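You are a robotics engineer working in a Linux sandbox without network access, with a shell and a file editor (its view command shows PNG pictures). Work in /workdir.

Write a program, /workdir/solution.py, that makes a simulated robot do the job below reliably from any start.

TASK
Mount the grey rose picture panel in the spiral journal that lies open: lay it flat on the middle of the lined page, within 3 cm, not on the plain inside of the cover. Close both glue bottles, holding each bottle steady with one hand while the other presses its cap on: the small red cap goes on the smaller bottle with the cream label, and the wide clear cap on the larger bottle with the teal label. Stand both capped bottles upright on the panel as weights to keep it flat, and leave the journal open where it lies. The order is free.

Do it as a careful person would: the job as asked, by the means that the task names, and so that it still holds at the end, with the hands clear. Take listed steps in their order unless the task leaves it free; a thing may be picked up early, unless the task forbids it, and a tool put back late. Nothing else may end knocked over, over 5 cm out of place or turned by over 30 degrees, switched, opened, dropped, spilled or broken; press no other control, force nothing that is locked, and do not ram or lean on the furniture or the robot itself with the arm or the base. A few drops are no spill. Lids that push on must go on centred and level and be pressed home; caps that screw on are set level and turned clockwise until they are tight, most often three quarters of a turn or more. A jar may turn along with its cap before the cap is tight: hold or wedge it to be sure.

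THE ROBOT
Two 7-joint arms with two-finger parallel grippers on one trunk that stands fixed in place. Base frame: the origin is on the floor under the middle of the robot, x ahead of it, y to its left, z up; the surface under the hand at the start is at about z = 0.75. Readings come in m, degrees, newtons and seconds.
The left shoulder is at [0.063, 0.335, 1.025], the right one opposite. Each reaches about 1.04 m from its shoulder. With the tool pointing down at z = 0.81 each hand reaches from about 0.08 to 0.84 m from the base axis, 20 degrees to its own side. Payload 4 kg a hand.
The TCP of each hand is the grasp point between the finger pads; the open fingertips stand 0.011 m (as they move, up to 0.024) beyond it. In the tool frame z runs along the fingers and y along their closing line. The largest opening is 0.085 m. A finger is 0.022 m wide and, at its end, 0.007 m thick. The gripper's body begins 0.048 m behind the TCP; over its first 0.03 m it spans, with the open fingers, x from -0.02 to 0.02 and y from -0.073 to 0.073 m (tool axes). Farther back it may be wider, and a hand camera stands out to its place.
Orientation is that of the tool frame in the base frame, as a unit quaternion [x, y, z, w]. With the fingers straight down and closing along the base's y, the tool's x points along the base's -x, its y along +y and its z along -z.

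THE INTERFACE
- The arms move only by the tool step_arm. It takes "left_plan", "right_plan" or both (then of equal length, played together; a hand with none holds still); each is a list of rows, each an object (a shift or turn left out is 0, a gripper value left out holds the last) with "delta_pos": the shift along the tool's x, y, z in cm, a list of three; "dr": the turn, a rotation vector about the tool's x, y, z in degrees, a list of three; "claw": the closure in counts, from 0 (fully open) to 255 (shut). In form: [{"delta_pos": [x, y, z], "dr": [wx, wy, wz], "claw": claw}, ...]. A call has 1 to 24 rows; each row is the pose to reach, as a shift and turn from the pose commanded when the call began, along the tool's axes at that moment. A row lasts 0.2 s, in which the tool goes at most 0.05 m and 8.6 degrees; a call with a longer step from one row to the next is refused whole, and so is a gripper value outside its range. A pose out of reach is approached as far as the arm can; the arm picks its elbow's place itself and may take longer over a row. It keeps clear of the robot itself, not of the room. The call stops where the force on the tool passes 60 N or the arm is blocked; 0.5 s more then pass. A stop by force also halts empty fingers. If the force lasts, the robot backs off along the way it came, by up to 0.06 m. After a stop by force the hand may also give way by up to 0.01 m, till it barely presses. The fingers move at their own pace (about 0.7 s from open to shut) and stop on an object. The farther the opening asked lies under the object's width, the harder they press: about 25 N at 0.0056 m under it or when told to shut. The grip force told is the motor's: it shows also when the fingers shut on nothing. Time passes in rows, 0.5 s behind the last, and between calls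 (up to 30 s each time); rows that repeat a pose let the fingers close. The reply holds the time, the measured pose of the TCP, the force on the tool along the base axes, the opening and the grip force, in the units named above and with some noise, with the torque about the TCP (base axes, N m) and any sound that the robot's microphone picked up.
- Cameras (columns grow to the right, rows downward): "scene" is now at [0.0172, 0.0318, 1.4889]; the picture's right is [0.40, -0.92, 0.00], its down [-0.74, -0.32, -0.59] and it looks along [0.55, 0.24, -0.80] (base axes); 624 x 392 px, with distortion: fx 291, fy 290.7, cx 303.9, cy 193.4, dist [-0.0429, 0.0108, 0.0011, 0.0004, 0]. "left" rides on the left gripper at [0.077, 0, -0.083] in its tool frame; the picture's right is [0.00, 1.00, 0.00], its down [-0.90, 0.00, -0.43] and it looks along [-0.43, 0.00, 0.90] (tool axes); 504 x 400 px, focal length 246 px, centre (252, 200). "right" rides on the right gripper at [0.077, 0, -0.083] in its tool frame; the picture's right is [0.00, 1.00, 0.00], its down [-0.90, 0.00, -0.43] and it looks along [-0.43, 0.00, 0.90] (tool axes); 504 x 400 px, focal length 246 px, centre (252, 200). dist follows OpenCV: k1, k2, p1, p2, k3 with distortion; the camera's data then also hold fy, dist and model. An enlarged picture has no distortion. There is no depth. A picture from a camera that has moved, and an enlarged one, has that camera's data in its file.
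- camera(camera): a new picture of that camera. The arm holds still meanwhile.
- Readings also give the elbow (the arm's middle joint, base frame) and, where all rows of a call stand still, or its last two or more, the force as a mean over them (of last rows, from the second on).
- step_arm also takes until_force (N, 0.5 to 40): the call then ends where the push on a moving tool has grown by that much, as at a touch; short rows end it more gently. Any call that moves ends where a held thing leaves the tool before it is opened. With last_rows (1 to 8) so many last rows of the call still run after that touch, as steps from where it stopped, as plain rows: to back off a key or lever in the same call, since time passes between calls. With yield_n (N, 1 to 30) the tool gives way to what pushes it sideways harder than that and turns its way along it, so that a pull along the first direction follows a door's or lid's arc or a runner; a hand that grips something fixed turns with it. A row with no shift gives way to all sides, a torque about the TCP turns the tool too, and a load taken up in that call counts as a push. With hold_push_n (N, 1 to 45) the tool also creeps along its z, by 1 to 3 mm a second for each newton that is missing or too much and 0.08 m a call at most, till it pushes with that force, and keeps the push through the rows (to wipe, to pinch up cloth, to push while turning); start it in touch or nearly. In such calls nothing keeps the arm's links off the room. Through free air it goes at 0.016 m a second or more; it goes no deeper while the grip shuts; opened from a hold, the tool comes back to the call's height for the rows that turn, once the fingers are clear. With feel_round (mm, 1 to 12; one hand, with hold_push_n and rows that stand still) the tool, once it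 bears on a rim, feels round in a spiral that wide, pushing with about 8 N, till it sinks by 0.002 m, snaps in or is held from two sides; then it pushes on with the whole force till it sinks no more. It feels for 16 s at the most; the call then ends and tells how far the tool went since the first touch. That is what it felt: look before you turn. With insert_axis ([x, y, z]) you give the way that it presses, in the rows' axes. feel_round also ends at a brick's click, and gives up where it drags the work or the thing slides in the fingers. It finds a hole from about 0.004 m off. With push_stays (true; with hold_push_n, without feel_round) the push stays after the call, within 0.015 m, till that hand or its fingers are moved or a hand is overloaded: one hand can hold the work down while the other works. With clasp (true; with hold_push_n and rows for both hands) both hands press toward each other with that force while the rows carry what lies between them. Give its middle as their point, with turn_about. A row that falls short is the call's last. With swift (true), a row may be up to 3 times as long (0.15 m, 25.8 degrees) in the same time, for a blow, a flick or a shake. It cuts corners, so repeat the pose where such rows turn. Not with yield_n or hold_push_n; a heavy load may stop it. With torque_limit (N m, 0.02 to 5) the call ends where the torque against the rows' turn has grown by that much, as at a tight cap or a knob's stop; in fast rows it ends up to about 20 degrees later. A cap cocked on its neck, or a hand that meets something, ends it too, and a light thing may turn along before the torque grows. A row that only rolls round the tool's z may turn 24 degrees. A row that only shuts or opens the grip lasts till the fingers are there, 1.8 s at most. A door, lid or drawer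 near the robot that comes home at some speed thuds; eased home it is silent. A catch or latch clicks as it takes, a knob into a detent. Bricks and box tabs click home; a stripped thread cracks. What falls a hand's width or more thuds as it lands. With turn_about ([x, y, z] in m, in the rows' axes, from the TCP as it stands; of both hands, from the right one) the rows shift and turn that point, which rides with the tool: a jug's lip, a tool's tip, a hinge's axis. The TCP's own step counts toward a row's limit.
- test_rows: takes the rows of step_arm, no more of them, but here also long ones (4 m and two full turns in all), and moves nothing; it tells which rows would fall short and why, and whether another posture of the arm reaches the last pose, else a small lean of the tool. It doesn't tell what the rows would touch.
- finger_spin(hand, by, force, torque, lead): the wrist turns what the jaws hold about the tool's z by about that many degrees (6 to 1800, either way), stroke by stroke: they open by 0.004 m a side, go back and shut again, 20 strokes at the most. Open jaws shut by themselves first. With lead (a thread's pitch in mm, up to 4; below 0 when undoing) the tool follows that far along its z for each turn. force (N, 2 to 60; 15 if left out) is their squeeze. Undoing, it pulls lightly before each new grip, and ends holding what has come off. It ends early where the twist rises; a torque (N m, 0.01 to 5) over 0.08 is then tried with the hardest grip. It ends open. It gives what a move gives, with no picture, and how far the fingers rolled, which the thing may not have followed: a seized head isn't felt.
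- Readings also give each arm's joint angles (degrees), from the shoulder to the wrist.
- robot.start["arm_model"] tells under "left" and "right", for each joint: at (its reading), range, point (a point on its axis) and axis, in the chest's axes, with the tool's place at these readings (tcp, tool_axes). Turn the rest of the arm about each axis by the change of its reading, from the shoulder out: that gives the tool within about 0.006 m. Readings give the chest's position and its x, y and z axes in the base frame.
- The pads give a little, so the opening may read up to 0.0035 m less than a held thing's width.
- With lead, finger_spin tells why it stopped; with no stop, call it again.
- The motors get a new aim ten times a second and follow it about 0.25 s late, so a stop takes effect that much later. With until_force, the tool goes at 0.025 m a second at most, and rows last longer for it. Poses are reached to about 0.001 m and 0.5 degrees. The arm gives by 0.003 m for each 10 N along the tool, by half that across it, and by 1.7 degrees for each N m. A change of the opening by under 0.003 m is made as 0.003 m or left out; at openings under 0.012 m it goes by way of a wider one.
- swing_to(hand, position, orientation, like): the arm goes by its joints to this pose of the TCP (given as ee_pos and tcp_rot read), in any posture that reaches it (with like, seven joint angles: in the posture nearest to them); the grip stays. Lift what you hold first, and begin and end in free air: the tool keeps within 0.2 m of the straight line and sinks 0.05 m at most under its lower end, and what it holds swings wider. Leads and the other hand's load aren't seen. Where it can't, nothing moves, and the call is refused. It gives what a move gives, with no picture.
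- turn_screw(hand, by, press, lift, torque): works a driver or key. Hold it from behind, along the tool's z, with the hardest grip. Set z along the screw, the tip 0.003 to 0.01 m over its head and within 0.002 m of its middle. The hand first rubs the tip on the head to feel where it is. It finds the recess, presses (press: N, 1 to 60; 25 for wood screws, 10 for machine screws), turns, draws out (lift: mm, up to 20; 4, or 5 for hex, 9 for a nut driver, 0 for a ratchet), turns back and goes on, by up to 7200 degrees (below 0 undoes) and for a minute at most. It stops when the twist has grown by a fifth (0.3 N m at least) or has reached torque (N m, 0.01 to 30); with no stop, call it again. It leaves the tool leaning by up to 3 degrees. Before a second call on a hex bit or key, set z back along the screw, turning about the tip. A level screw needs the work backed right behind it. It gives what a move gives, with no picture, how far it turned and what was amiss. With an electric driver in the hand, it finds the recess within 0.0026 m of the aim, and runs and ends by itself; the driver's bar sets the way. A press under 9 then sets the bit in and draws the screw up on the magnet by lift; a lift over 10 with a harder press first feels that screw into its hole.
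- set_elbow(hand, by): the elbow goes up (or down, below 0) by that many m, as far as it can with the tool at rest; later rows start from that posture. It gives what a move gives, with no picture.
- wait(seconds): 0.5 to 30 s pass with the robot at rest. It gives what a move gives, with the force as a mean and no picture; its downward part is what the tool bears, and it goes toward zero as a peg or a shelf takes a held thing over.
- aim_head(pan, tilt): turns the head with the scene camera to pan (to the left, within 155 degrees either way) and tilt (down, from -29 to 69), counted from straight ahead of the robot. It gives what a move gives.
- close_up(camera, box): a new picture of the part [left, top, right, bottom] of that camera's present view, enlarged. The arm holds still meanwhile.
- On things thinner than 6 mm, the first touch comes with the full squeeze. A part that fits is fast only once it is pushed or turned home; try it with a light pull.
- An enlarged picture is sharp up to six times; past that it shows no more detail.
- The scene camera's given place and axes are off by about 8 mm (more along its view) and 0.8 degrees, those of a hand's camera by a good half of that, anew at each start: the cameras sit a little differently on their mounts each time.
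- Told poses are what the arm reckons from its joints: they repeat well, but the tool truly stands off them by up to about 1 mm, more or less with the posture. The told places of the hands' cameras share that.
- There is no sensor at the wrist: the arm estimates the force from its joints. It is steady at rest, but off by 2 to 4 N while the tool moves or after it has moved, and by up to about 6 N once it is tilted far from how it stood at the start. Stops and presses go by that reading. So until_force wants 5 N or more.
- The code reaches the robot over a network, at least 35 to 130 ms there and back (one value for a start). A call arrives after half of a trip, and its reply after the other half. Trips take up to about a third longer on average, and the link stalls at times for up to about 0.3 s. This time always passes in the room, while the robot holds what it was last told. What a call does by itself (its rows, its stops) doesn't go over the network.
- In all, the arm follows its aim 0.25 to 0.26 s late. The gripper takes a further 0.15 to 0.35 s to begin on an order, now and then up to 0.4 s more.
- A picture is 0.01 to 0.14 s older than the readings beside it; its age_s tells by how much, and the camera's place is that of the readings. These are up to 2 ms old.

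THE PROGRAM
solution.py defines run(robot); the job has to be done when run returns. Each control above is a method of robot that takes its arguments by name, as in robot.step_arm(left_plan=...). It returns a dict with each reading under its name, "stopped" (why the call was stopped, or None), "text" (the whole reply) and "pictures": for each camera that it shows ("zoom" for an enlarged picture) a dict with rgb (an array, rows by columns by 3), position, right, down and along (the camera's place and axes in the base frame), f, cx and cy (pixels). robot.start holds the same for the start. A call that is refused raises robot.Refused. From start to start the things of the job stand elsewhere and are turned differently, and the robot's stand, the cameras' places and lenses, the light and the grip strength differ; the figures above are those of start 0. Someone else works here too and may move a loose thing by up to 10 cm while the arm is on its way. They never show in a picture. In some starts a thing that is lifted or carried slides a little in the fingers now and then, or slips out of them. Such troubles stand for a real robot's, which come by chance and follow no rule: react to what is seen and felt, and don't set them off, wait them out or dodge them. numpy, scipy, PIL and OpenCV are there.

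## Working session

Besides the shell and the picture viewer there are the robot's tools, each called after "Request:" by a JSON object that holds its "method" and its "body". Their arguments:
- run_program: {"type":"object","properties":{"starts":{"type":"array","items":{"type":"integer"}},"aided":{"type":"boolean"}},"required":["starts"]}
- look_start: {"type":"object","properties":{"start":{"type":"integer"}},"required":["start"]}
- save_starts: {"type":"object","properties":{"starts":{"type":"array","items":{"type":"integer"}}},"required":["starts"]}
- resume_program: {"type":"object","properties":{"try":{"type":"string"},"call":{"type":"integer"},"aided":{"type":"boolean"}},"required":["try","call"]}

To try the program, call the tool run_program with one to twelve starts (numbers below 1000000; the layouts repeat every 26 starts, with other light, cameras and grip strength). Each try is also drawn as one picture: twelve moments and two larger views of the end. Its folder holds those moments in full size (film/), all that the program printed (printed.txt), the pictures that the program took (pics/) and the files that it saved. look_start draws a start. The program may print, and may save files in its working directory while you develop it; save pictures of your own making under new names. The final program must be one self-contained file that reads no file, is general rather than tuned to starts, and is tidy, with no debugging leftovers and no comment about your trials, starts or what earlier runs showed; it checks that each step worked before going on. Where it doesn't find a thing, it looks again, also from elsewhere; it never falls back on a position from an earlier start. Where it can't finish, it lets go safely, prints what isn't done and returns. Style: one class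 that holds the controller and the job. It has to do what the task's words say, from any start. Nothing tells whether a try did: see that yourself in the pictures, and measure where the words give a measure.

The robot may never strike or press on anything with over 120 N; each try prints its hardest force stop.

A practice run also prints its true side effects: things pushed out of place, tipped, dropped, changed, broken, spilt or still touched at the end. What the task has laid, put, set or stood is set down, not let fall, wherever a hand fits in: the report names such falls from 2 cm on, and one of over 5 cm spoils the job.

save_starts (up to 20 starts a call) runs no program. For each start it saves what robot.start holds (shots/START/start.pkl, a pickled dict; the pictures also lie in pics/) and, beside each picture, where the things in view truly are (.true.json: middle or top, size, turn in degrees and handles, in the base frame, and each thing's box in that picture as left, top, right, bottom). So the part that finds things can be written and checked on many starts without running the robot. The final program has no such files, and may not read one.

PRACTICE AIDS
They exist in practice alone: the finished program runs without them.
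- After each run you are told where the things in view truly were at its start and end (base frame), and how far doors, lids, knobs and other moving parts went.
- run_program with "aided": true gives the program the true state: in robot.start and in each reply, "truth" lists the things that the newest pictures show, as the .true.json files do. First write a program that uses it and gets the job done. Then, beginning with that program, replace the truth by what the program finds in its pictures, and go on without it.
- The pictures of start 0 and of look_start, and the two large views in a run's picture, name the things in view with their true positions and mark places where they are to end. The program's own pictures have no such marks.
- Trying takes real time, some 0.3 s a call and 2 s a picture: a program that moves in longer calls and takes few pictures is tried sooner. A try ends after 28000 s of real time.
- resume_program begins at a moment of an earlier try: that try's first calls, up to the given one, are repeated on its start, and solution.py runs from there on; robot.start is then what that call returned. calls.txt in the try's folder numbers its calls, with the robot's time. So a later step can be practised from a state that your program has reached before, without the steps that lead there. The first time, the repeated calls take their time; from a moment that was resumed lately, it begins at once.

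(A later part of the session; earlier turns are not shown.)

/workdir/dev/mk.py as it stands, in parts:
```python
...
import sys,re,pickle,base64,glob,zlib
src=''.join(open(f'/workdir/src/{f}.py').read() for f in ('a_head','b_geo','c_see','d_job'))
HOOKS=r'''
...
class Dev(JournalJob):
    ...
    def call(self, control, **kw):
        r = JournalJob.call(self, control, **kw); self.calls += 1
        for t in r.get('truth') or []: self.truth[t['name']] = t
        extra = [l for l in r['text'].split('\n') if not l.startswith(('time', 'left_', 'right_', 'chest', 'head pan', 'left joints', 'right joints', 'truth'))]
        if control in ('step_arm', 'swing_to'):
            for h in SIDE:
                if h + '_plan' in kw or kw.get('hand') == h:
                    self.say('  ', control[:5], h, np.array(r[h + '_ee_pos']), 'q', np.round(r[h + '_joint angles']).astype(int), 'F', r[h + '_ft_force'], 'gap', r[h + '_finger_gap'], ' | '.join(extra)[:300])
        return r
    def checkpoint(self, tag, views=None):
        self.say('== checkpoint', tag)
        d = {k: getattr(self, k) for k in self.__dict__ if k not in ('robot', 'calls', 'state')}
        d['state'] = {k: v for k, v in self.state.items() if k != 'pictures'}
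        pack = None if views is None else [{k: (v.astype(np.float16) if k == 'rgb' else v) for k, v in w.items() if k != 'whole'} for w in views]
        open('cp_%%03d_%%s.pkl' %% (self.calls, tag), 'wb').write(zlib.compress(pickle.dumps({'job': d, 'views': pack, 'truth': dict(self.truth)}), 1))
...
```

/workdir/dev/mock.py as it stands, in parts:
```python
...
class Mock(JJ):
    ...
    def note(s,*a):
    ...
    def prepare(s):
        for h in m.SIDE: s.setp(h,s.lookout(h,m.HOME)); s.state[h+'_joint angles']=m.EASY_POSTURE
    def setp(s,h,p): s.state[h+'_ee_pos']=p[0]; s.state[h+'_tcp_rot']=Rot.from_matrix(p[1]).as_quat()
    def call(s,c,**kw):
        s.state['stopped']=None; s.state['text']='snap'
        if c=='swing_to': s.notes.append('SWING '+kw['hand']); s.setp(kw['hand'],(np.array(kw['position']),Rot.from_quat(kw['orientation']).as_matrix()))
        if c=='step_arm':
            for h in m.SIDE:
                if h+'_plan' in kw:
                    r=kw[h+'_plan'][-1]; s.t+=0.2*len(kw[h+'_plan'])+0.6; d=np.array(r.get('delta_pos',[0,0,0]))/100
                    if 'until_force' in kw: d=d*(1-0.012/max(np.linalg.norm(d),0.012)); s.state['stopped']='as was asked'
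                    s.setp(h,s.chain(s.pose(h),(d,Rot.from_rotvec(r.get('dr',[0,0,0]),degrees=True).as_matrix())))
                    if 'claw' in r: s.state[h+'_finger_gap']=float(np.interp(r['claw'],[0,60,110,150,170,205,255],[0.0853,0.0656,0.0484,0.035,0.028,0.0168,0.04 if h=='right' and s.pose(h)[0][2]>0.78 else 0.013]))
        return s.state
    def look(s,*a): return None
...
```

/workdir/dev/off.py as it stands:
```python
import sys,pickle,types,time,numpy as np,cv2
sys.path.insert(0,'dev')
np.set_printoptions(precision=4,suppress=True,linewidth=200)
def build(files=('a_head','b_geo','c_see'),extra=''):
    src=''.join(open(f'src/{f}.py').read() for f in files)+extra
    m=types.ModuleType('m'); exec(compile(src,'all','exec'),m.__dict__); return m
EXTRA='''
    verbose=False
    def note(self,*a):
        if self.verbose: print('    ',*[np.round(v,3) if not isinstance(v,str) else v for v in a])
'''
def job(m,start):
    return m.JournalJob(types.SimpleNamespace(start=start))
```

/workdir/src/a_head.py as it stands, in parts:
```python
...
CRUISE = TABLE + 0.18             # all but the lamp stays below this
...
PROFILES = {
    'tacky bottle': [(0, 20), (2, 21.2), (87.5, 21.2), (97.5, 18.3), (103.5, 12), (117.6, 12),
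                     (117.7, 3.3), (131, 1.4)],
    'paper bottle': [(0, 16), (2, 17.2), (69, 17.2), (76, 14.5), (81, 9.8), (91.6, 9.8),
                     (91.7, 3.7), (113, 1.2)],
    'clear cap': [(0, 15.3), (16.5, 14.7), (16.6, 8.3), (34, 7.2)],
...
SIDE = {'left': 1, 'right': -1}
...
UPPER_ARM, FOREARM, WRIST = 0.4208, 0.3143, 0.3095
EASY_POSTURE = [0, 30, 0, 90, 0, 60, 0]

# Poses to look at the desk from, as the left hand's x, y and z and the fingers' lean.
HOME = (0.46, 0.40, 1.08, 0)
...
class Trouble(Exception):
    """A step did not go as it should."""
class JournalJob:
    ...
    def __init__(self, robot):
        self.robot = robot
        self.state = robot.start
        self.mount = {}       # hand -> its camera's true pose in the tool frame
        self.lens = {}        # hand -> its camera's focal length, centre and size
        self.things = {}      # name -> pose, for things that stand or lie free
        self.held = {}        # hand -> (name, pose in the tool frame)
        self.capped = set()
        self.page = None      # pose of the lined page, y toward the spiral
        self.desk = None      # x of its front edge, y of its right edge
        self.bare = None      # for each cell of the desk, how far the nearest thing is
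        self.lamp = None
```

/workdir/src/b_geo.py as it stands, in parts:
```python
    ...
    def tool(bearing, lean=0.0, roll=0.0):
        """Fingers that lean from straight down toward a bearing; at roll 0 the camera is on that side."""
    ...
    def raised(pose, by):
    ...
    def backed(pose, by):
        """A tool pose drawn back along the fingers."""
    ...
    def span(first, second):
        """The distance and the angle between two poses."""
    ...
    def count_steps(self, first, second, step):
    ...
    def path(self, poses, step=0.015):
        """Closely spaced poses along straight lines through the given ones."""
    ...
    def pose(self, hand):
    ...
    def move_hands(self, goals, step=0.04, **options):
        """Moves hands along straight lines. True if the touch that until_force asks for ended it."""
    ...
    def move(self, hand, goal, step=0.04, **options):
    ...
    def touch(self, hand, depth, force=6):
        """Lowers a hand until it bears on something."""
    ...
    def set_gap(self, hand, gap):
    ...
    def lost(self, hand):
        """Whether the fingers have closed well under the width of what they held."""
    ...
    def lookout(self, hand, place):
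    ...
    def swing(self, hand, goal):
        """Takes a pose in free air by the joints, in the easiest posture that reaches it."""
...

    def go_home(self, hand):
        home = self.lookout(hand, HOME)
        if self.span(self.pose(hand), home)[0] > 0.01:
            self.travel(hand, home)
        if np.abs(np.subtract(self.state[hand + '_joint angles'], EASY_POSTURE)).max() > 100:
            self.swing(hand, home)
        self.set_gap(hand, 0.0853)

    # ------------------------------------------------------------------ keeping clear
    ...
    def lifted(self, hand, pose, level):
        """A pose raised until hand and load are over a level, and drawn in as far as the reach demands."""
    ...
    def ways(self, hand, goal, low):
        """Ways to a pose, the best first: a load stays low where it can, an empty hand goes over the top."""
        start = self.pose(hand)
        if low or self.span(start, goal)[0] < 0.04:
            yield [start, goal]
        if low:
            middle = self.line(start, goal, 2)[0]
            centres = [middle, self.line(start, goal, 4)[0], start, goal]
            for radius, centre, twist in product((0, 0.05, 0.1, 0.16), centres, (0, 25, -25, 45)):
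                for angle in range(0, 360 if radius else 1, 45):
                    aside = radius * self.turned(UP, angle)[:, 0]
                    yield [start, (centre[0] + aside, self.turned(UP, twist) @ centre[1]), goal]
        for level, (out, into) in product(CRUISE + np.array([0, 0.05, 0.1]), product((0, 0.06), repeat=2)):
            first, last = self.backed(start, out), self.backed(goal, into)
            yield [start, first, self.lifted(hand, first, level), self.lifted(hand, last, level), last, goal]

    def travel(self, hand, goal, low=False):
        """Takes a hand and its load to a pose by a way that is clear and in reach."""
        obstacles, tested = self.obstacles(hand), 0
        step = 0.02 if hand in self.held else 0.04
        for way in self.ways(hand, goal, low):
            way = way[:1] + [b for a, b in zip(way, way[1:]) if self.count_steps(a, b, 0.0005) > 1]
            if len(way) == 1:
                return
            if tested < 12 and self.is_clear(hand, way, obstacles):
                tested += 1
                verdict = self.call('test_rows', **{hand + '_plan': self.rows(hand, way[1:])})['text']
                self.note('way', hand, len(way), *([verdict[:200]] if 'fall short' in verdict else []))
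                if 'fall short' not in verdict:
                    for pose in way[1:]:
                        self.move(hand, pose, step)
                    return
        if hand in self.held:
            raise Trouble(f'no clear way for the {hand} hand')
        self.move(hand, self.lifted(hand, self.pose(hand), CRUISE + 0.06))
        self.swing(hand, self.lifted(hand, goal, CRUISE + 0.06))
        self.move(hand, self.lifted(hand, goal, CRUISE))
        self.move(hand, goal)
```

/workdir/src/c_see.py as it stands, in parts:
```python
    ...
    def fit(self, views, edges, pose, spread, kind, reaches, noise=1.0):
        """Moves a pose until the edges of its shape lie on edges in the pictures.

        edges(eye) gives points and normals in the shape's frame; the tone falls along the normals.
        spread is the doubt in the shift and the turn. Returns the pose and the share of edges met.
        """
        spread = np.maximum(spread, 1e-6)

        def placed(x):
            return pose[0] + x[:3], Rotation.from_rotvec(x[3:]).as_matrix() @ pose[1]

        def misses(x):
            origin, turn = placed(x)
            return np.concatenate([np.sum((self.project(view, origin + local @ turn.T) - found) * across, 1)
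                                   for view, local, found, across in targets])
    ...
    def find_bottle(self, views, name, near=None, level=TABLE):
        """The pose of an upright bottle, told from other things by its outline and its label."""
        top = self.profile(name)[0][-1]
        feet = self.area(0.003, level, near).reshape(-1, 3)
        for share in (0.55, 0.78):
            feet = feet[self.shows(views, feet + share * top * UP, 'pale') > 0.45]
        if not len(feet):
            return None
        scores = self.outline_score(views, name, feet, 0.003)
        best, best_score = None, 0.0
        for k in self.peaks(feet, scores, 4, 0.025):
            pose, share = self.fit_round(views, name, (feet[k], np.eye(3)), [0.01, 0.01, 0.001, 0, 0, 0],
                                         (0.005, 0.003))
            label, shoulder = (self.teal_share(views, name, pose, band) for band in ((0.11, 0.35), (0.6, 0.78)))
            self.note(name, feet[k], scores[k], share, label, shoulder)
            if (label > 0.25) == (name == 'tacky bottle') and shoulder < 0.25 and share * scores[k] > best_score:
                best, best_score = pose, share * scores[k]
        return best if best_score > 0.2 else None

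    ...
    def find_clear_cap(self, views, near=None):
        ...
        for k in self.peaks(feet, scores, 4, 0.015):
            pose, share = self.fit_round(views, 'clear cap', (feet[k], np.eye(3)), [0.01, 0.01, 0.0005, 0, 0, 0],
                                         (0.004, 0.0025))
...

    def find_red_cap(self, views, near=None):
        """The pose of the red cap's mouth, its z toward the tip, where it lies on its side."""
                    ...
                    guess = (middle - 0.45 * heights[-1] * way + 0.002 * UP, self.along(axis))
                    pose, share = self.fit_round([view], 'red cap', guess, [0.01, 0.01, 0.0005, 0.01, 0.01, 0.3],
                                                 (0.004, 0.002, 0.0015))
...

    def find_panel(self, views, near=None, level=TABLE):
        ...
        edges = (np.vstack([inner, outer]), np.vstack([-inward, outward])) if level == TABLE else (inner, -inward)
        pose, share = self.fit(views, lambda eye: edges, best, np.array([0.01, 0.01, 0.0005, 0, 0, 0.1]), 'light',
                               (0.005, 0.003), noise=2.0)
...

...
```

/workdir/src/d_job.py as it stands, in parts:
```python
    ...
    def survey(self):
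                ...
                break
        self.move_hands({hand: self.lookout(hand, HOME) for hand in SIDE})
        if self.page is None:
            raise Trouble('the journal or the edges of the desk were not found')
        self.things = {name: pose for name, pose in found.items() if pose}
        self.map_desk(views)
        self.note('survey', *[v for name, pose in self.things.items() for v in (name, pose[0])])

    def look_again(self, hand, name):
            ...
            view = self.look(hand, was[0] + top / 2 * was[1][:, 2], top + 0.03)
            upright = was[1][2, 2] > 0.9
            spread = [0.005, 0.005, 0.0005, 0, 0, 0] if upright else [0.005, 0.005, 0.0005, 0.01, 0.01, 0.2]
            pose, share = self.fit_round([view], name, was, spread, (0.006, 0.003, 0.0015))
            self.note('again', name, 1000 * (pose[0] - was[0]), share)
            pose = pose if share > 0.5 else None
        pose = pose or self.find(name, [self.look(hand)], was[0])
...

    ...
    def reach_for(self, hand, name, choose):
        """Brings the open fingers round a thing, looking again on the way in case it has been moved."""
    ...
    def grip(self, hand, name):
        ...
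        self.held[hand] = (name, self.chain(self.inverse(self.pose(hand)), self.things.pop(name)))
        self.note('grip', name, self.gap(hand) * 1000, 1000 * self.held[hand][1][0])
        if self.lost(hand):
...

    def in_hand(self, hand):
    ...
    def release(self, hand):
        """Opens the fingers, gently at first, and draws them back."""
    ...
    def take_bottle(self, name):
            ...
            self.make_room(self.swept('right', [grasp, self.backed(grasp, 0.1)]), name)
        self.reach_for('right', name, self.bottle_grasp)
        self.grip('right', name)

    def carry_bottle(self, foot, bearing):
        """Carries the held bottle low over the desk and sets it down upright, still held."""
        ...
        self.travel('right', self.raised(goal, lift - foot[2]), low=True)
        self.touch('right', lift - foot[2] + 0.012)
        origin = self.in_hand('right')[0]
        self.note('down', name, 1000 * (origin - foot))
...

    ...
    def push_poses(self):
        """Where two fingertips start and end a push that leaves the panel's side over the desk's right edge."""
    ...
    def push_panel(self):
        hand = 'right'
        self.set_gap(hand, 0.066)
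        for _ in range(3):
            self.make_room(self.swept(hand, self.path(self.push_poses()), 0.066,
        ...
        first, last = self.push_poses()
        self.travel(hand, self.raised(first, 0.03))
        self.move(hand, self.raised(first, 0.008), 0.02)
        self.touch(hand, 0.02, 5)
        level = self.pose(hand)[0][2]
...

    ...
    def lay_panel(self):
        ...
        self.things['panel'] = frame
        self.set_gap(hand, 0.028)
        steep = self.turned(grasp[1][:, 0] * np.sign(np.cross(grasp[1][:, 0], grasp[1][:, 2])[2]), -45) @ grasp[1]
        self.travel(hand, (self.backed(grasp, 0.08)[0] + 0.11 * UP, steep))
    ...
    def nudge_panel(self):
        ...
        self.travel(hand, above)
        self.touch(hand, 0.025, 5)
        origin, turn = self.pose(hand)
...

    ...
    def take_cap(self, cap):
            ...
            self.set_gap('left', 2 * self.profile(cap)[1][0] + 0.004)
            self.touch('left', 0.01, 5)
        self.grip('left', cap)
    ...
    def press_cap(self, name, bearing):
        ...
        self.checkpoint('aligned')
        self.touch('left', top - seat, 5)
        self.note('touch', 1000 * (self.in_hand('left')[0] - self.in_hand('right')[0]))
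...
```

View /workdir/v/m.png

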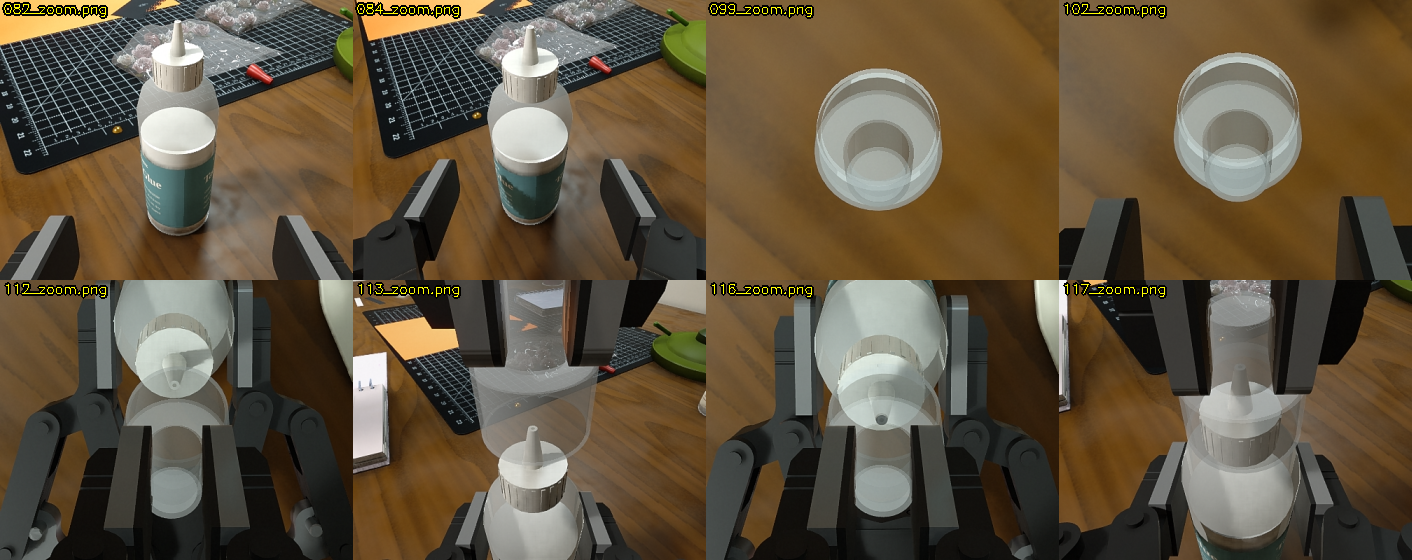

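```bash
cd /workdir && cat > dev/ed.py <<'EOF'
class Ed:
    def __init__(s,f): s.p=f'/workdir/src/{f}.py' if '/' not in f else f; s.t=open(s.p).read()
    def __enter__(s): return s
    def __exit__(s,k,*a):
        if k is None: open(s.p,'w').write(s.t)
    def r(s,a,b):
        assert s.t.count(a)==1,(s.t.count(a),a); s.t=s.t.replace(a,b)
    def fn(s,name,new):
        """replace a whole method"""
        import re
        m=re.search(r'(?m)^(    @staticmethod\n)?    def '+name+r'\(.*\n(?:(?:     .*)?\n)*',s.t); assert m,name
        s.t=s.t[:m.start()]+(new.rstrip('\n')+'\n\n' if new else '')+s.t[m.end():]
EOF
python3 - <<'EOF'
import sys; sys.path.insert(0,'/workdir/dev')
from ed import Ed
with Ed('a_head') as e:
    e.r("EASY_POSTURE = [0, 30, 0, 90, 0, 60, 0]\n","POSTURES = {'down': [0, 30, 0, 90, 0, 60, 0], 'level': [0, 35, 0, 115, 0, -50, 0]}   # by how the fingers point\n")
    e.r("        self.capped = set()\n","        self.taken = {}       # hand -> its pose when its load last stood on something\n        self.capped = set()\n")
with Ed('b_geo') as e:
    e.fn('touch','''    def touch(self, hand, expected, force=6):
        """Lowers a hand until it bears on something. An early stop is tried again, as the reading may jump."""
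        level = self.pose(hand)[0][2] - expected
        goal = self.raised(self.pose(hand), -expected - 0.012)
        for more in (0, 3, 6):
            if not self.move(hand, goal, 0.004, until_force=force + more):
                raise Trouble(f'the {hand} hand met nothing below it')
            if self.pose(hand)[0][2] < level + 0.003:
                return
''')
    e.fn('swing','''    def swing(self, hand, goal, posture):
        """Goes by the joints from high over the desk's near part to a pose, so that the wrist does not wind up."""
        origin, turn = self.lifted(hand, self.pose(hand), CRUISE + 0.06)
        self.travel(hand, (np.minimum(origin, [0.62, 1, 2]), turn))
        try:
            stopped = self.call('swing_to', hand=hand, position=goal[0].tolist(), like=POSTURES[posture],
                                orientation=Rotation.from_matrix(goal[1]).as_quat().tolist())['stopped']
        except self.robot.Refused:
            return self.travel(hand, goal)
        if stopped:
            raise Trouble(stopped)

    def wound(self, hand, posture):
        """How far the arm's joints are from a posture, at most."""
        return np.abs(np.subtract(self.state[hand + '_joint angles'], POSTURES[posture])).max()
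''')
    e.fn('go_home','''    def go_home(self, hand):
        home = self.lookout(hand, HOME)
        if self.state[hand + '_joint angles'][5] > 40:
            self.travel(hand, home)
        if self.wound(hand, 'down') > 50 or self.span(self.pose(hand), home)[0] > 0.01:
            self.swing(hand, home, 'down')
        self.set_gap(hand, 0.0853)
''')
    e.r("if low or self.span(start, goal)[0] < 0.04:","if low or np.hypot(*(goal[0] - start[0])[:2]) < 0.04:")
    e.r('''        if hand in self.held:
            raise Trouble(f'no clear way for the {hand} hand')
        self.move(hand, self.lifted(hand, self.pose(hand), CRUISE + 0.06))
        self.swing(hand, self.lifted(hand, goal, CRUISE + 0.06))
        self.move(hand, self.lifted(hand, goal, CRUISE))
        self.move(hand, goal)
''','''        raise Trouble(f'no clear way for the {hand} hand')
''')
    e.r("self.count_steps(a, b, 0.0005) > 1]","self.count_steps(a, b, 0.003) > 1]")
with Ed('c_see') as e:
    e.r("[0.01, 0.01, 0.001, 0, 0, 0]","[0.01, 0.01, 0, 0, 0, 0]")
    e.r("[0.01, 0.01, 0.0005, 0, 0, 0]","[0.01, 0.01, 0, 0, 0, 0]")
    e.r("[0.01, 0.01, 0.0005, 0, 0, 0.1]","[0.01, 0.01, 0, 0, 0, 0.1]")
    e.r("[0.01, 0.01, 0.0005, 0.01, 0.01, 0.3]","[0.01, 0.01, 0, 0, 0, 0.3]")
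    e.r("spread = np.maximum(spread, 1e-6)","spread = np.maximum(spread, 1e-7)")
with Ed('d_job') as e:
    e.r('''                break
        self.move_hands({hand: self.lookout(hand, HOME) for hand in SIDE})
        if self.page is None:
            raise Trouble('the journal or the edges of the desk were not found')
        self.things = {name: pose for name, pose in found.items() if pose}
''','''                break
        if found.get('red cap'):
            closer = self.look('left', found['red cap'][0], 0.1)
            found['red cap'] = self.find_red_cap([closer], found['red cap'][0]) or found['red cap']
        self.move_hands({hand: self.lookout(hand, HOME) for hand in SIDE})
        if self.page is None:
            raise Trouble('the journal or the edges of the desk were not found')
        self.things = {name: pose for name, pose in found.items() if pose}
''')
    e.r('''            upright = was[1][2, 2] > 0.9
            spread = [0.005, 0.005, 0.0005, 0, 0, 0] if upright else [0.005, 0.005, 0.0005, 0.01, 0.01, 0.2]
''','''            self.checkpoint('again', [view])
            spread = [0.005, 0.005, 0, 0, 0, 0 if was[1][2, 2] > 0.9 else 0.2]
''')
    e.r("pose = pose if share > 0.5 else None","pose = pose if share > 0.45 else None")
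    e.r("        self.note('grip', name,","        self.taken[hand] = self.pose(hand)\n        self.note('grip', name,")
    e.r('''        self.reach_for('right', name, self.bottle_grasp)
        self.grip('right', name)

    def carry_bottle''','''        self.grip_bottle(name)

    def grip_bottle(self, name):
        if self.pose('right')[1][2, 2] < -0.5:
            self.swing('right', (np.array([0.62, -0.1, 1.03]), self.tool(45, 70)), 'level')
        self.reach_for('right', name, self.bottle_grasp)
        self.grip('right', name)

    def carry_bottle''')
    e.r('''            self.reach_for('right', name, self.bottle_grasp)
            self.grip('right', name)
''','''            self.grip_bottle(name)
''')
    e.r("self.touch('right', lift - foot[2] + 0.012)\n","self.touch('right', lift - foot[2], 7)\n        self.taken['right'] = self.pose('right')\n")
    e.r('''        hand = 'right'
        self.set_gap(hand, 0.066)
        for _ in range(3):''','''        hand = 'right'
        for _ in range(3):''')
    e.r('''            self.set_gap(hand, 0.066)
            self.travel(hand, self.raised(self.push_poses()[0], 0.17))''','''            if self.pose(hand)[1][2, 2] > -0.5:
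                self.go_home(hand)
            self.set_gap(hand, 0.066)
            self.travel(hand, self.raised(self.push_poses()[0], 0.17))''')
    e.r('''        self.travel(hand, self.raised(first, 0.03))
        self.move(hand, self.raised(first, 0.008), 0.02)
        self.touch(hand, 0.02, 5)''','''        self.travel(hand, self.raised(first, 0.012))
        self.touch(hand, 0.012, 5)''')
    e.r("        self.set_gap(hand, 0.028)\n","        if self.pose(hand)[1][2, 2] > -0.5:\n            self.go_home(hand)\n        self.set_gap(hand, 0.028)\n")
    e.r("self.touch(hand, 0.025, 5)","self.touch(hand, 0.012, 5)")
    e.r("self.touch('left', 0.01, 5)","self.touch('left', 0.002, 5)")
    e.r("self.touch('left', top - seat, 5)","self.touch('left', (top - seat) / 2 - 0.005, 5)")
    e.fn('let_go','''    def put_back(self, hand):
        """Returns a hand's load to where it last stood."""
        goal = self.taken[hand]
        if self.span(self.pose(hand), goal)[0] > 0.006:
            self.move(hand, self.raised(self.pose(hand), 0.025), 0.01)
            self.travel(hand, self.raised(goal, 0.03), low=True)
            self.move(hand, goal, 0.004, until_force=8)
        self.release(hand)

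    def let_go(self):
        """Frees both hands, setting down what they still hold."""
        for hand in SIDE:
            if hand in self.held and not self.lost(hand):
                self.put_back(hand)
            elif hand in self.held:
                del self.held[hand]
                self.set_gap(hand, 0.06)
                self.move(hand, self.backed(self.pose(hand), 0.06), 0.015)
''')
with Ed('/workdir/dev/mk.py') as e:
    e.r("r[h + '_finger_gap'], ' | '.join(extra)[:300])","r[h + '_finger_gap'], self.slid(h, r), ' | '.join(extra)[:300])")
    e.r("    def checkpoint(self","""    def slid(self, h, r):
        N = {'panel': 'rose picture panel', 'tacky bottle': 'tacky glue bottle', 'paper bottle': 'paper glue bottle', 'clear cap': 'clear glue cap'}
        if h not in self.held: return ''
        n = self.held[h][0]; t = [t for t in r.get('truth') or [] if t['name'] == N.get(n)]
        if not t: return 'H'
        p = self.in_hand(h); c = p[0] + p[1][:, 2] * (0 if n == 'panel' else PROFILES[n][-1][0] / 2000)
        return 'H%%s/%%s' %% (np.round(1000 * (np.array(t[0]['centre']) - c)).astype(int), t[0].get('tilt'))
    def checkpoint(self""")
with Ed('/workdir/dev/mock.py') as e:
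    e.r("s.state[h+'_joint angles']=m.EASY_POSTURE","s.state[h+'_joint angles']=m.POSTURES['down']")
    e.r("s.notes.append('SWING '+kw['hand']); ","s.t+=8; s.state[kw['hand']+'_joint angles']=kw['like']; ")
EOF
python3 dev/mock.py 'range(26)' '[None]' | grep -v "OK.*[^H]$" ; python3 dev/mock.py 'range(26)' '[None]' | grep -c OK; python3 dev/mk.py dev
```

```text
11 None FAIL t40 cpu0.0 park paper bottle; TROUBLE m.Trouble: no clear way for the right hand
25
1348 lines
```

```bash
cd /workdir && ls && wc -l src/*.py dev/*.py && cat src/a_head.py src/b_geo.py
```

```text
dev
pics
runs
shots
solution.py
src
start0
v
    66 src/a_head.py
   289 src/b_geo.py
   422 src/c_see.py
   526 src/d_job.py
    46 dev/base0.py
   108 dev/base1.py
    59 dev/cal1.py
    11 dev/cal2.py
    27 dev/cal3.py
    12 dev/ed.py
    24 dev/f1.py
    13 dev/lay.py
    15 dev/m1.py
     5 dev/m2.py
    64 dev/mk.py
    64 dev/mock.py
    18 dev/montage.py
    13 dev/off.py
    28 dev/s1.py
    14 dev/summ.py
     8 dev/t_ik.py
    14 dev/t_map.py
    25 dev/t_see.py
    46 dev/vis.py
    16 dev/why.py
  1933 total
"""Lays the rose panel on the journal's lined page, caps both glue bottles and stands them on it."""
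from itertools import product

import cv2
import numpy as np
from scipy.optimize import least_squares
from scipy.spatial.distance import cdist
from scipy.spatial.transform import Rotation

UP = np.array([0.0, 0.0, 1.0])
TABLE = 0.75
PAGE = TABLE + 0.016
CLUTTER = TABLE + 0.014           # flat odds and ends on the desk stay below this
CRUISE = TABLE + 0.18             # all but the lamp stays below this
PAGE_HALF = (0.0985, 0.0735)      # along the spiral, and toward it
PANEL_HALF = (0.070, 0.053)

# Round things as (height over the foot or mouth, radius) in mm.
PROFILES = {
    'tacky bottle': [(0, 20), (2, 21.2), (87.5, 21.2), (97.5, 18.3), (103.5, 12), (117.6, 12),
                     (117.7, 3.3), (131, 1.4)],
    'paper bottle': [(0, 16), (2, 17.2), (69, 17.2), (76, 14.5), (81, 9.8), (91.6, 9.8),
                     (91.7, 3.7), (113, 1.2)],
    'clear cap': [(0, 15.3), (16.5, 14.7), (16.6, 8.3), (34, 7.2)],
    'red cap': [(0, 8), (8, 7.3), (18, 5.3), (22, 5.2), (29, 4)],
}
CAP_OF = {'tacky bottle': 'clear cap', 'paper bottle': 'red cap'}
HOLD_HEIGHT = {'tacky bottle': 0.060, 'paper bottle': 0.054}
SEAT_HEIGHT = {'tacky bottle': 0.103, 'paper bottle': 0.0916}   # of the cap's mouth, pressed home
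ON_PANEL = {'tacky bottle': (0.032, 0.019, 0.0), 'paper bottle': (-0.032, -0.019, 0.0)}

# The hand camera's nominal place and axes (right, down, along) in the tool frame.
CAMERA_AT = np.array([0.0769, 0.0, -0.0834])
CAMERA_AXES = np.array([[0, 1, 0], [-0.9026, 0, -0.4304], [-0.4304, 0, 0.9026]]).T
SIDE = {'left': 1, 'right': -1}
SHOULDER = {hand: np.array([0.061, 0.335 * side, 1.025]) for hand, side in SIDE.items()}
UPPER_ARM, FOREARM, WRIST = 0.4208, 0.3143, 0.3095
POSTURES = {'down': [0, 30, 0, 90, 0, 60, 0], 'level': [0, 35, 0, 115, 0, -50, 0]}   # by how the fingers point

# Poses to look at the desk from, as the left hand's x, y and z and the fingers' lean.
HOME = (0.46, 0.40, 1.08, 0)
SWEEPS = [[(0.38, 0.22, 1.09, 0), (0.48, 0.22, 1.09, 18), (0.60, 0.22, 1.09, 32)],
          [(0.62, 0.14, 1.04, 22), (0.46, 0.15, 1.02, 10), (0.55, 0.34, 1.05, 18)]]


class Trouble(Exception):
    """A step did not go as it should."""


class JournalJob:
    """Controller and job. A pose is a pair (position, rotation matrix) in the base frame."""

    def __init__(self, robot):
        self.robot = robot
        self.state = robot.start
        self.mount = {}       # hand -> its camera's true pose in the tool frame
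        self.lens = {}        # hand -> its camera's focal length, centre and size
        self.things = {}      # name -> pose, for things that stand or lie free
        self.held = {}        # hand -> (name, pose in the tool frame)
        self.taken = {}       # hand -> its pose when its load last stood on something
        self.capped = set()
        self.page = None      # pose of the lined page, y toward the spiral
        self.desk = None      # x of its front edge, y of its right edge
        self.bare = None      # for each cell of the desk, how far the nearest thing is
        self.lamp = None

    # ------------------------------------------------------------------ geometry

    @staticmethod
    def unit(vectors):
        return vectors / np.maximum(np.linalg.norm(vectors, axis=-1, keepdims=True), 1e-12)

    @staticmethod
    def turned(axis, degrees):
        return Rotation.from_rotvec(np.radians(degrees) * np.asarray(axis)).as_matrix()

    @staticmethod
    def bearing(vector):
        return np.degrees(np.arctan2(vector[1], vector[0]))

    @staticmethod
    def tool(bearing, lean=0.0, roll=0.0):
        """Fingers that lean from straight down toward a bearing; at roll 0 the camera is on that side."""
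        return Rotation.from_euler('ZYZ', [bearing, 180 - lean, 180 + roll], degrees=True).as_matrix()

    @staticmethod
    def along(axis, source=UP):
        """The least turn that takes one direction to another."""
        return Rotation.align_vectors([axis], [source])[0].as_matrix()

    @staticmethod
    def chain(outer, inner):
        return outer[0] + outer[1] @ inner[0], outer[1] @ inner[1]

    @staticmethod
    def inverse(pose):
        return -pose[1].T @ pose[0], pose[1].T

    @staticmethod
    def raised(pose, by):
        return pose[0] + by * UP, pose[1]

    @staticmethod
    def backed(pose, by):
        """A tool pose drawn back along the fingers."""
        return pose[0] - by * pose[1][:, 2], pose[1]

    @staticmethod
    def span(first, second):
        """The distance and the angle between two poses."""
        return np.linalg.norm(second[0] - first[0]), np.degrees(Rotation.from_matrix(first[1].T @ second[1]).magnitude())

    @staticmethod
    def line(first, second, count):
        """Evenly spaced poses that lead from one pose to another."""
        shares = np.arange(1, count + 1)[:, None] / count
        turns = Rotation.from_rotvec(shares * Rotation.from_matrix(first[1].T @ second[1]).as_rotvec())
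        return list(zip(first[0] + shares * (second[0] - first[0]), first[1] @ turns.as_matrix()))

    def count_steps(self, first, second, step):
        distance, angle = self.span(first, second)
        return int(max(distance / step, angle / min(8.0, 400 * step))) + 1

    def path(self, poses, step=0.015):
        """Closely spaced poses along straight lines through the given ones."""
        return [poses[0]] + [pose for a, b in zip(poses, poses[1:])
                             for pose in self.line(a, b, self.count_steps(a, b, step))]

    @staticmethod
    def fingertip(gap):
        """How far the fingertips stand beyond the TCP at an opening."""
        return np.interp(gap, [0, 0.025, 0.048, 0.066, 0.085], [0.0239, 0.0237, 0.0214, 0.0176, 0.011])

    def profile(self, name):
        """Heights and radii of a round thing, a bottle with its cap once that is on."""
        rings = np.array(PROFILES[name]) / 1000
        if name in self.capped:
            cap = np.array(PROFILES[CAP_OF[name]]) / 1000 + [SEAT_HEIGHT[name], 0]
            rings = np.vstack([rings[rings[:, 0] < cap[0, 0] - 1e-4], cap])
        return rings.T

    # ------------------------------------------------------------------ moving

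    def call(self, control, **arguments):
        reply = getattr(self.robot, control)(**arguments)
        if 'left_ee_pos' in reply:
            self.state = reply
        return reply

    def pose(self, hand):
        return np.array(self.state[hand + '_ee_pos']), Rotation.from_quat(self.state[hand + '_tcp_rot']).as_matrix()

    def gap(self, hand):
        return self.state[hand + '_finger_gap']

    def rows(self, hand, poses):
        origin, turn = self.pose(hand)
        return [{'delta_pos': (100 * turn.T @ (position - origin)).tolist(),
                 'dr': Rotation.from_matrix(turn.T @ rotation).as_rotvec(degrees=True).tolist()}
                for position, rotation in poses]

    def move_hands(self, goals, step=0.04, **options):
        """Moves hands along straight lines. True if the touch that until_force asks for ended it."""
        for _ in range(12):
            count = max(self.count_steps(self.pose(hand), goal, step) for hand, goal in goals.items())
            lines = {hand: self.line(self.pose(hand), goal, count)[:20] for hand, goal in goals.items()}
            plans = {hand + '_plan': self.rows(hand, poses) for hand, poses in lines.items()}
            stopped = self.call('step_arm', **plans, **options)['stopped'] or ''
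            if 'until_force' in options and 'as was asked' in stopped:
                return True
            if 'left the tool' in stopped and not any(self.lost(hand) for hand in self.held):
                continue
            if stopped:
                raise Trouble(stopped)
            for hand, poses in lines.items():
                distance, angle = self.span(self.pose(hand), poses[-1])
                if distance > 0.02 or angle > 6:
                    raise Trouble(f'the {hand} hand fell short')
            if count <= 20:
                return False
        raise Trouble('a move did not come to its end')

    def move(self, hand, goal, step=0.04, **options):
        return self.move_hands({hand: goal}, step, **options)

    def touch(self, hand, expected, force=6):
        """Lowers a hand until it bears on something. An early stop is tried again, as the reading may jump."""
        level = self.pose(hand)[0][2] - expected
        goal = self.raised(self.pose(hand), -expected - 0.012)
        for more in (0, 3, 6):
            if not self.move(hand, goal, 0.004, until_force=force + more):
                raise Trouble(f'the {hand} hand met nothing below it')
            if self.pose(hand)[0][2] < level + 0.003:
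                return

    def set_gap(self, hand, gap):
        claw = np.interp(gap, [0, 0.0168, 0.028, 0.035, 0.0484, 0.0656, 0.0853], [255, 205, 170, 150, 110, 60, 0])
        if abs(gap - self.gap(hand)) > 0.002 or gap == 0:
            self.call('step_arm', **{hand + '_plan': [{'claw': int(claw)}]})

    def lost(self, hand):
        """Whether the fingers have closed well under the width of what they held."""
        name = self.held[hand][0]
        return self.gap(hand) < (0.0005 if name == 'panel' else 0.02 if name in CAP_OF else 0.005)

    def lookout(self, hand, place):
        x, y, z, lean = place
        return np.array([x, SIDE[hand] * y, z]), self.tool(0, lean)

    def swing(self, hand, goal, posture):
        """Goes by the joints from high over the desk's near part to a pose, so that the wrist does not wind up."""
        origin, turn = self.lifted(hand, self.pose(hand), CRUISE + 0.06)
        self.travel(hand, (np.minimum(origin, [0.62, 1, 2]), turn))
        try:
            stopped = self.call('swing_to', hand=hand, position=goal[0].tolist(), like=POSTURES[posture],
                                orientation=Rotation.from_matrix(goal[1]).as_quat().tolist())['stopped']
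        except self.robot.Refused:
            return self.travel(hand, goal)
        if stopped:
            raise Trouble(stopped)

    def wound(self, hand, posture):
        """How far the arm's joints are from a posture, at most."""
        return np.abs(np.subtract(self.state[hand + '_joint angles'], POSTURES[posture])).max()

    def go_home(self, hand):
        home = self.lookout(hand, HOME)
        if self.state[hand + '_joint angles'][5] > 40:
            self.travel(hand, home)
        if self.wound(hand, 'down') > 50 or self.span(self.pose(hand), home)[0] > 0.01:
            self.swing(hand, home, 'down')
        self.set_gap(hand, 0.0853)

    # ------------------------------------------------------------------ keeping clear

    def hand_balls(self, gap):
        """Balls (x, y, z, radius) in the tool frame that enclose a hand."""
        tip = self.fingertip(gap)
        balls = [(0.077, 0, -0.09, 0.024), (0.055, 0, -0.11, 0.02), (-0.05, 0, -0.095, 0.02)]
        balls += [(0, 0, -0.085 - 0.225 * share, 0.04 + 0.025 * share) for share in np.linspace(0, 1, 7)]
        for side in (-1, 1):
            balls += [(0, side * (gap / 2 + 0.005), tip - back, 0.013) for back in (0.012, 0.034)]
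            balls += [(0, side * (gap / 4 + 0.033), -0.042, 0.022), (0, side * 0.046, -0.07, 0.022),
                      (0.055, side * 0.03, -0.165, 0.025)]
        return np.array(balls)

    def thing_balls(self, name):
        if name == 'panel':
            return np.array([(PANEL_HALF[0] * x, PANEL_HALF[1] * y, 0, 0.002)
                             for x, y in product(np.linspace(-1, 1, 9), np.linspace(-1, 1, 7))])
        heights, radii = self.profile(name)
        return np.array([(0, 0, height, np.interp(height - 0.006, heights, radii) + 0.001)
                         for height in np.linspace(0.01, heights[-1] - 0.005, 10)])

    @staticmethod
    def placed(balls, poses):
        return np.array([np.c_[origin + balls[:, :3] @ turn.T, balls[:, 3]] for origin, turn in poses])

    def swept(self, hand, poses, gap=None, load=None):
        """The balls of a hand and its load at each of the poses."""
        balls = self.hand_balls(self.gap(hand) if gap is None else gap)
        load = load or self.held.get(hand)
        if load:
            balls = np.vstack([balls, self.placed(self.thing_balls(load[0]), [load[1]])[0]])
        return self.placed(balls, poses)

    def obstacles(self, hand, but=()):
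        """The balls of all that a hand must keep off: the other hand, the lamp, bottles and caps."""
        balls = [self.swept(other, [self.pose(other)])[0] for other in SIDE if other != hand]
        balls += [self.placed(self.thing_balls(name), [pose])[0]
                  for name, pose in self.things.items() if name != 'panel' and name not in but]
        if self.lamp is not None:
            lamp = [(0, 0, -0.085, 0.12), (0, 0, 0.32, 0.115)] + [(0, 0, z, 0.03) for z in np.arange(0, 0.3, 0.03)]
            balls.append(np.array(lamp) + [*self.lamp[:2], TABLE, 0])
        return np.vstack(balls)

    @staticmethod
    def apart(balls, others):
        """The least gap between balls and others, for each pose that the balls were placed at."""
        flat, others = balls.reshape(-1, 4), others.reshape(-1, 4)
        gaps = cdist(flat[:, :3], others[:, :3]) - others[:, 3]
        return (gaps.min(1) - flat[:, 3]).reshape(balls.shape[:-1]).min(-1)

    @staticmethod
    def wrist(hand, pose):
        """From the shoulder to the wrist."""
        return pose[0] - WRIST * pose[1][:, 2] - SHOULDER[hand]

    def in_reach(self, hand, pose):
        """Whether the arm can take a pose, its elbow up, without straining a joint or meeting the trunk."""
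        wrist = self.wrist(hand, pose)
        length = np.linalg.norm(wrist)
        if not 0.29 < length < 0.722 or (wrist[0] < 0.15 and wrist[1] * SIDE[hand] < 0.1):
            return False
        way = wrist / length
        ahead = (UPPER_ARM ** 2 - FOREARM ** 2 + length ** 2) / (2 * length)
        elbow = ahead * way + np.sqrt(UPPER_ARM ** 2 - ahead ** 2) * self.unit(UP - way[2] * way)
        return (wrist - elbow) @ pose[1][:, 2] / FOREARM > np.cos(np.radians(112))

    def lifted(self, hand, pose, level):
        """A pose raised until hand and load are over a level, and drawn in as far as the reach demands."""
        balls = self.swept(hand, [pose])[0]
        pose = self.raised(pose, max(0.0, level - np.min(balls[:, 2] - balls[:, 3])))
        wrist = self.wrist(hand, pose)
        excess = np.hypot(*wrist[:2]) - np.sqrt(max(0.718 ** 2 - wrist[2] ** 2, 0))
        return pose[0] - max(excess, 0) * self.unit(wrist * [1, 1, 0]), pose[1]

    def is_clear(self, hand, way, obstacles):
        """Whether a way keeps its distance; near its ends, as far as the ends themselves do."""
        poses = self.path(way)
        balls = self.swept(hand, poses)
        gaps = self.apart(balls, obstacles)
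        points = np.array([pose[0] for pose in poses])
        wanted = np.minimum(*[gaps[end] + 0.12 * np.linalg.norm(points - points[end], axis=1) for end in (0, -1)])
        own = balls[:, :len(self.hand_balls(0))]
        beside = 0 if self.desk is None else np.maximum(self.desk[1] - own[..., 1], 0)
        floor = np.min(np.hypot(beside, np.maximum(own[..., 2] - CLUTTER, 0)) - own[..., 3], 1)
        stretch = [np.linalg.norm(self.wrist(hand, pose)) for pose in poses]
        return (np.all(gaps > np.minimum(wanted, 0.022) - 0.004) and floor.min() > min(floor[0], floor[-1], 0.02) - 0.004
                and 0.275 < min(stretch) and max(stretch) < 0.727)

    def ways(self, hand, goal, low):
        """Ways to a pose, the best first: a load stays low where it can, an empty hand goes over the top."""
        start = self.pose(hand)
        if low or np.hypot(*(goal[0] - start[0])[:2]) < 0.04:
            yield [start, goal]
        if low:
            middle = self.line(start, goal, 2)[0]
            centres = [middle, self.line(start, goal, 4)[0], start, goal]
            for radius, centre, twist in product((0, 0.05, 0.1, 0.16), centres, (0, 25, -25, 45)):
                for angle in range(0, 360 if radius else 1, 45):
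                    aside = radius * self.turned(UP, angle)[:, 0]
                    yield [start, (centre[0] + aside, self.turned(UP, twist) @ centre[1]), goal]
        for level, (out, into) in product(CRUISE + np.array([0, 0.05, 0.1]), product((0, 0.06), repeat=2)):
            first, last = self.backed(start, out), self.backed(goal, into)
            yield [start, first, self.lifted(hand, first, level), self.lifted(hand, last, level), last, goal]

    def travel(self, hand, goal, low=False):
        """Takes a hand and its load to a pose by a way that is clear and in reach."""
        obstacles, tested = self.obstacles(hand), 0
        step = 0.02 if hand in self.held else 0.04
        for way in self.ways(hand, goal, low):
            way = way[:1] + [b for a, b in zip(way, way[1:]) if self.count_steps(a, b, 0.003) > 1]
            if len(way) == 1:
                return
            if tested < 12 and self.is_clear(hand, way, obstacles):
                tested += 1
                verdict = self.call('test_rows', **{hand + '_plan': self.rows(hand, way[1:])})['text']
                self.note('way', hand, len(way), *([verdict[:200]] if 'fall short' in verdict else []))
                if 'fall short' not in verdict:
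                    for pose in way[1:]:
                        self.move(hand, pose, step)
                    return
        raise Trouble(f'no clear way for the {hand} hand')
```

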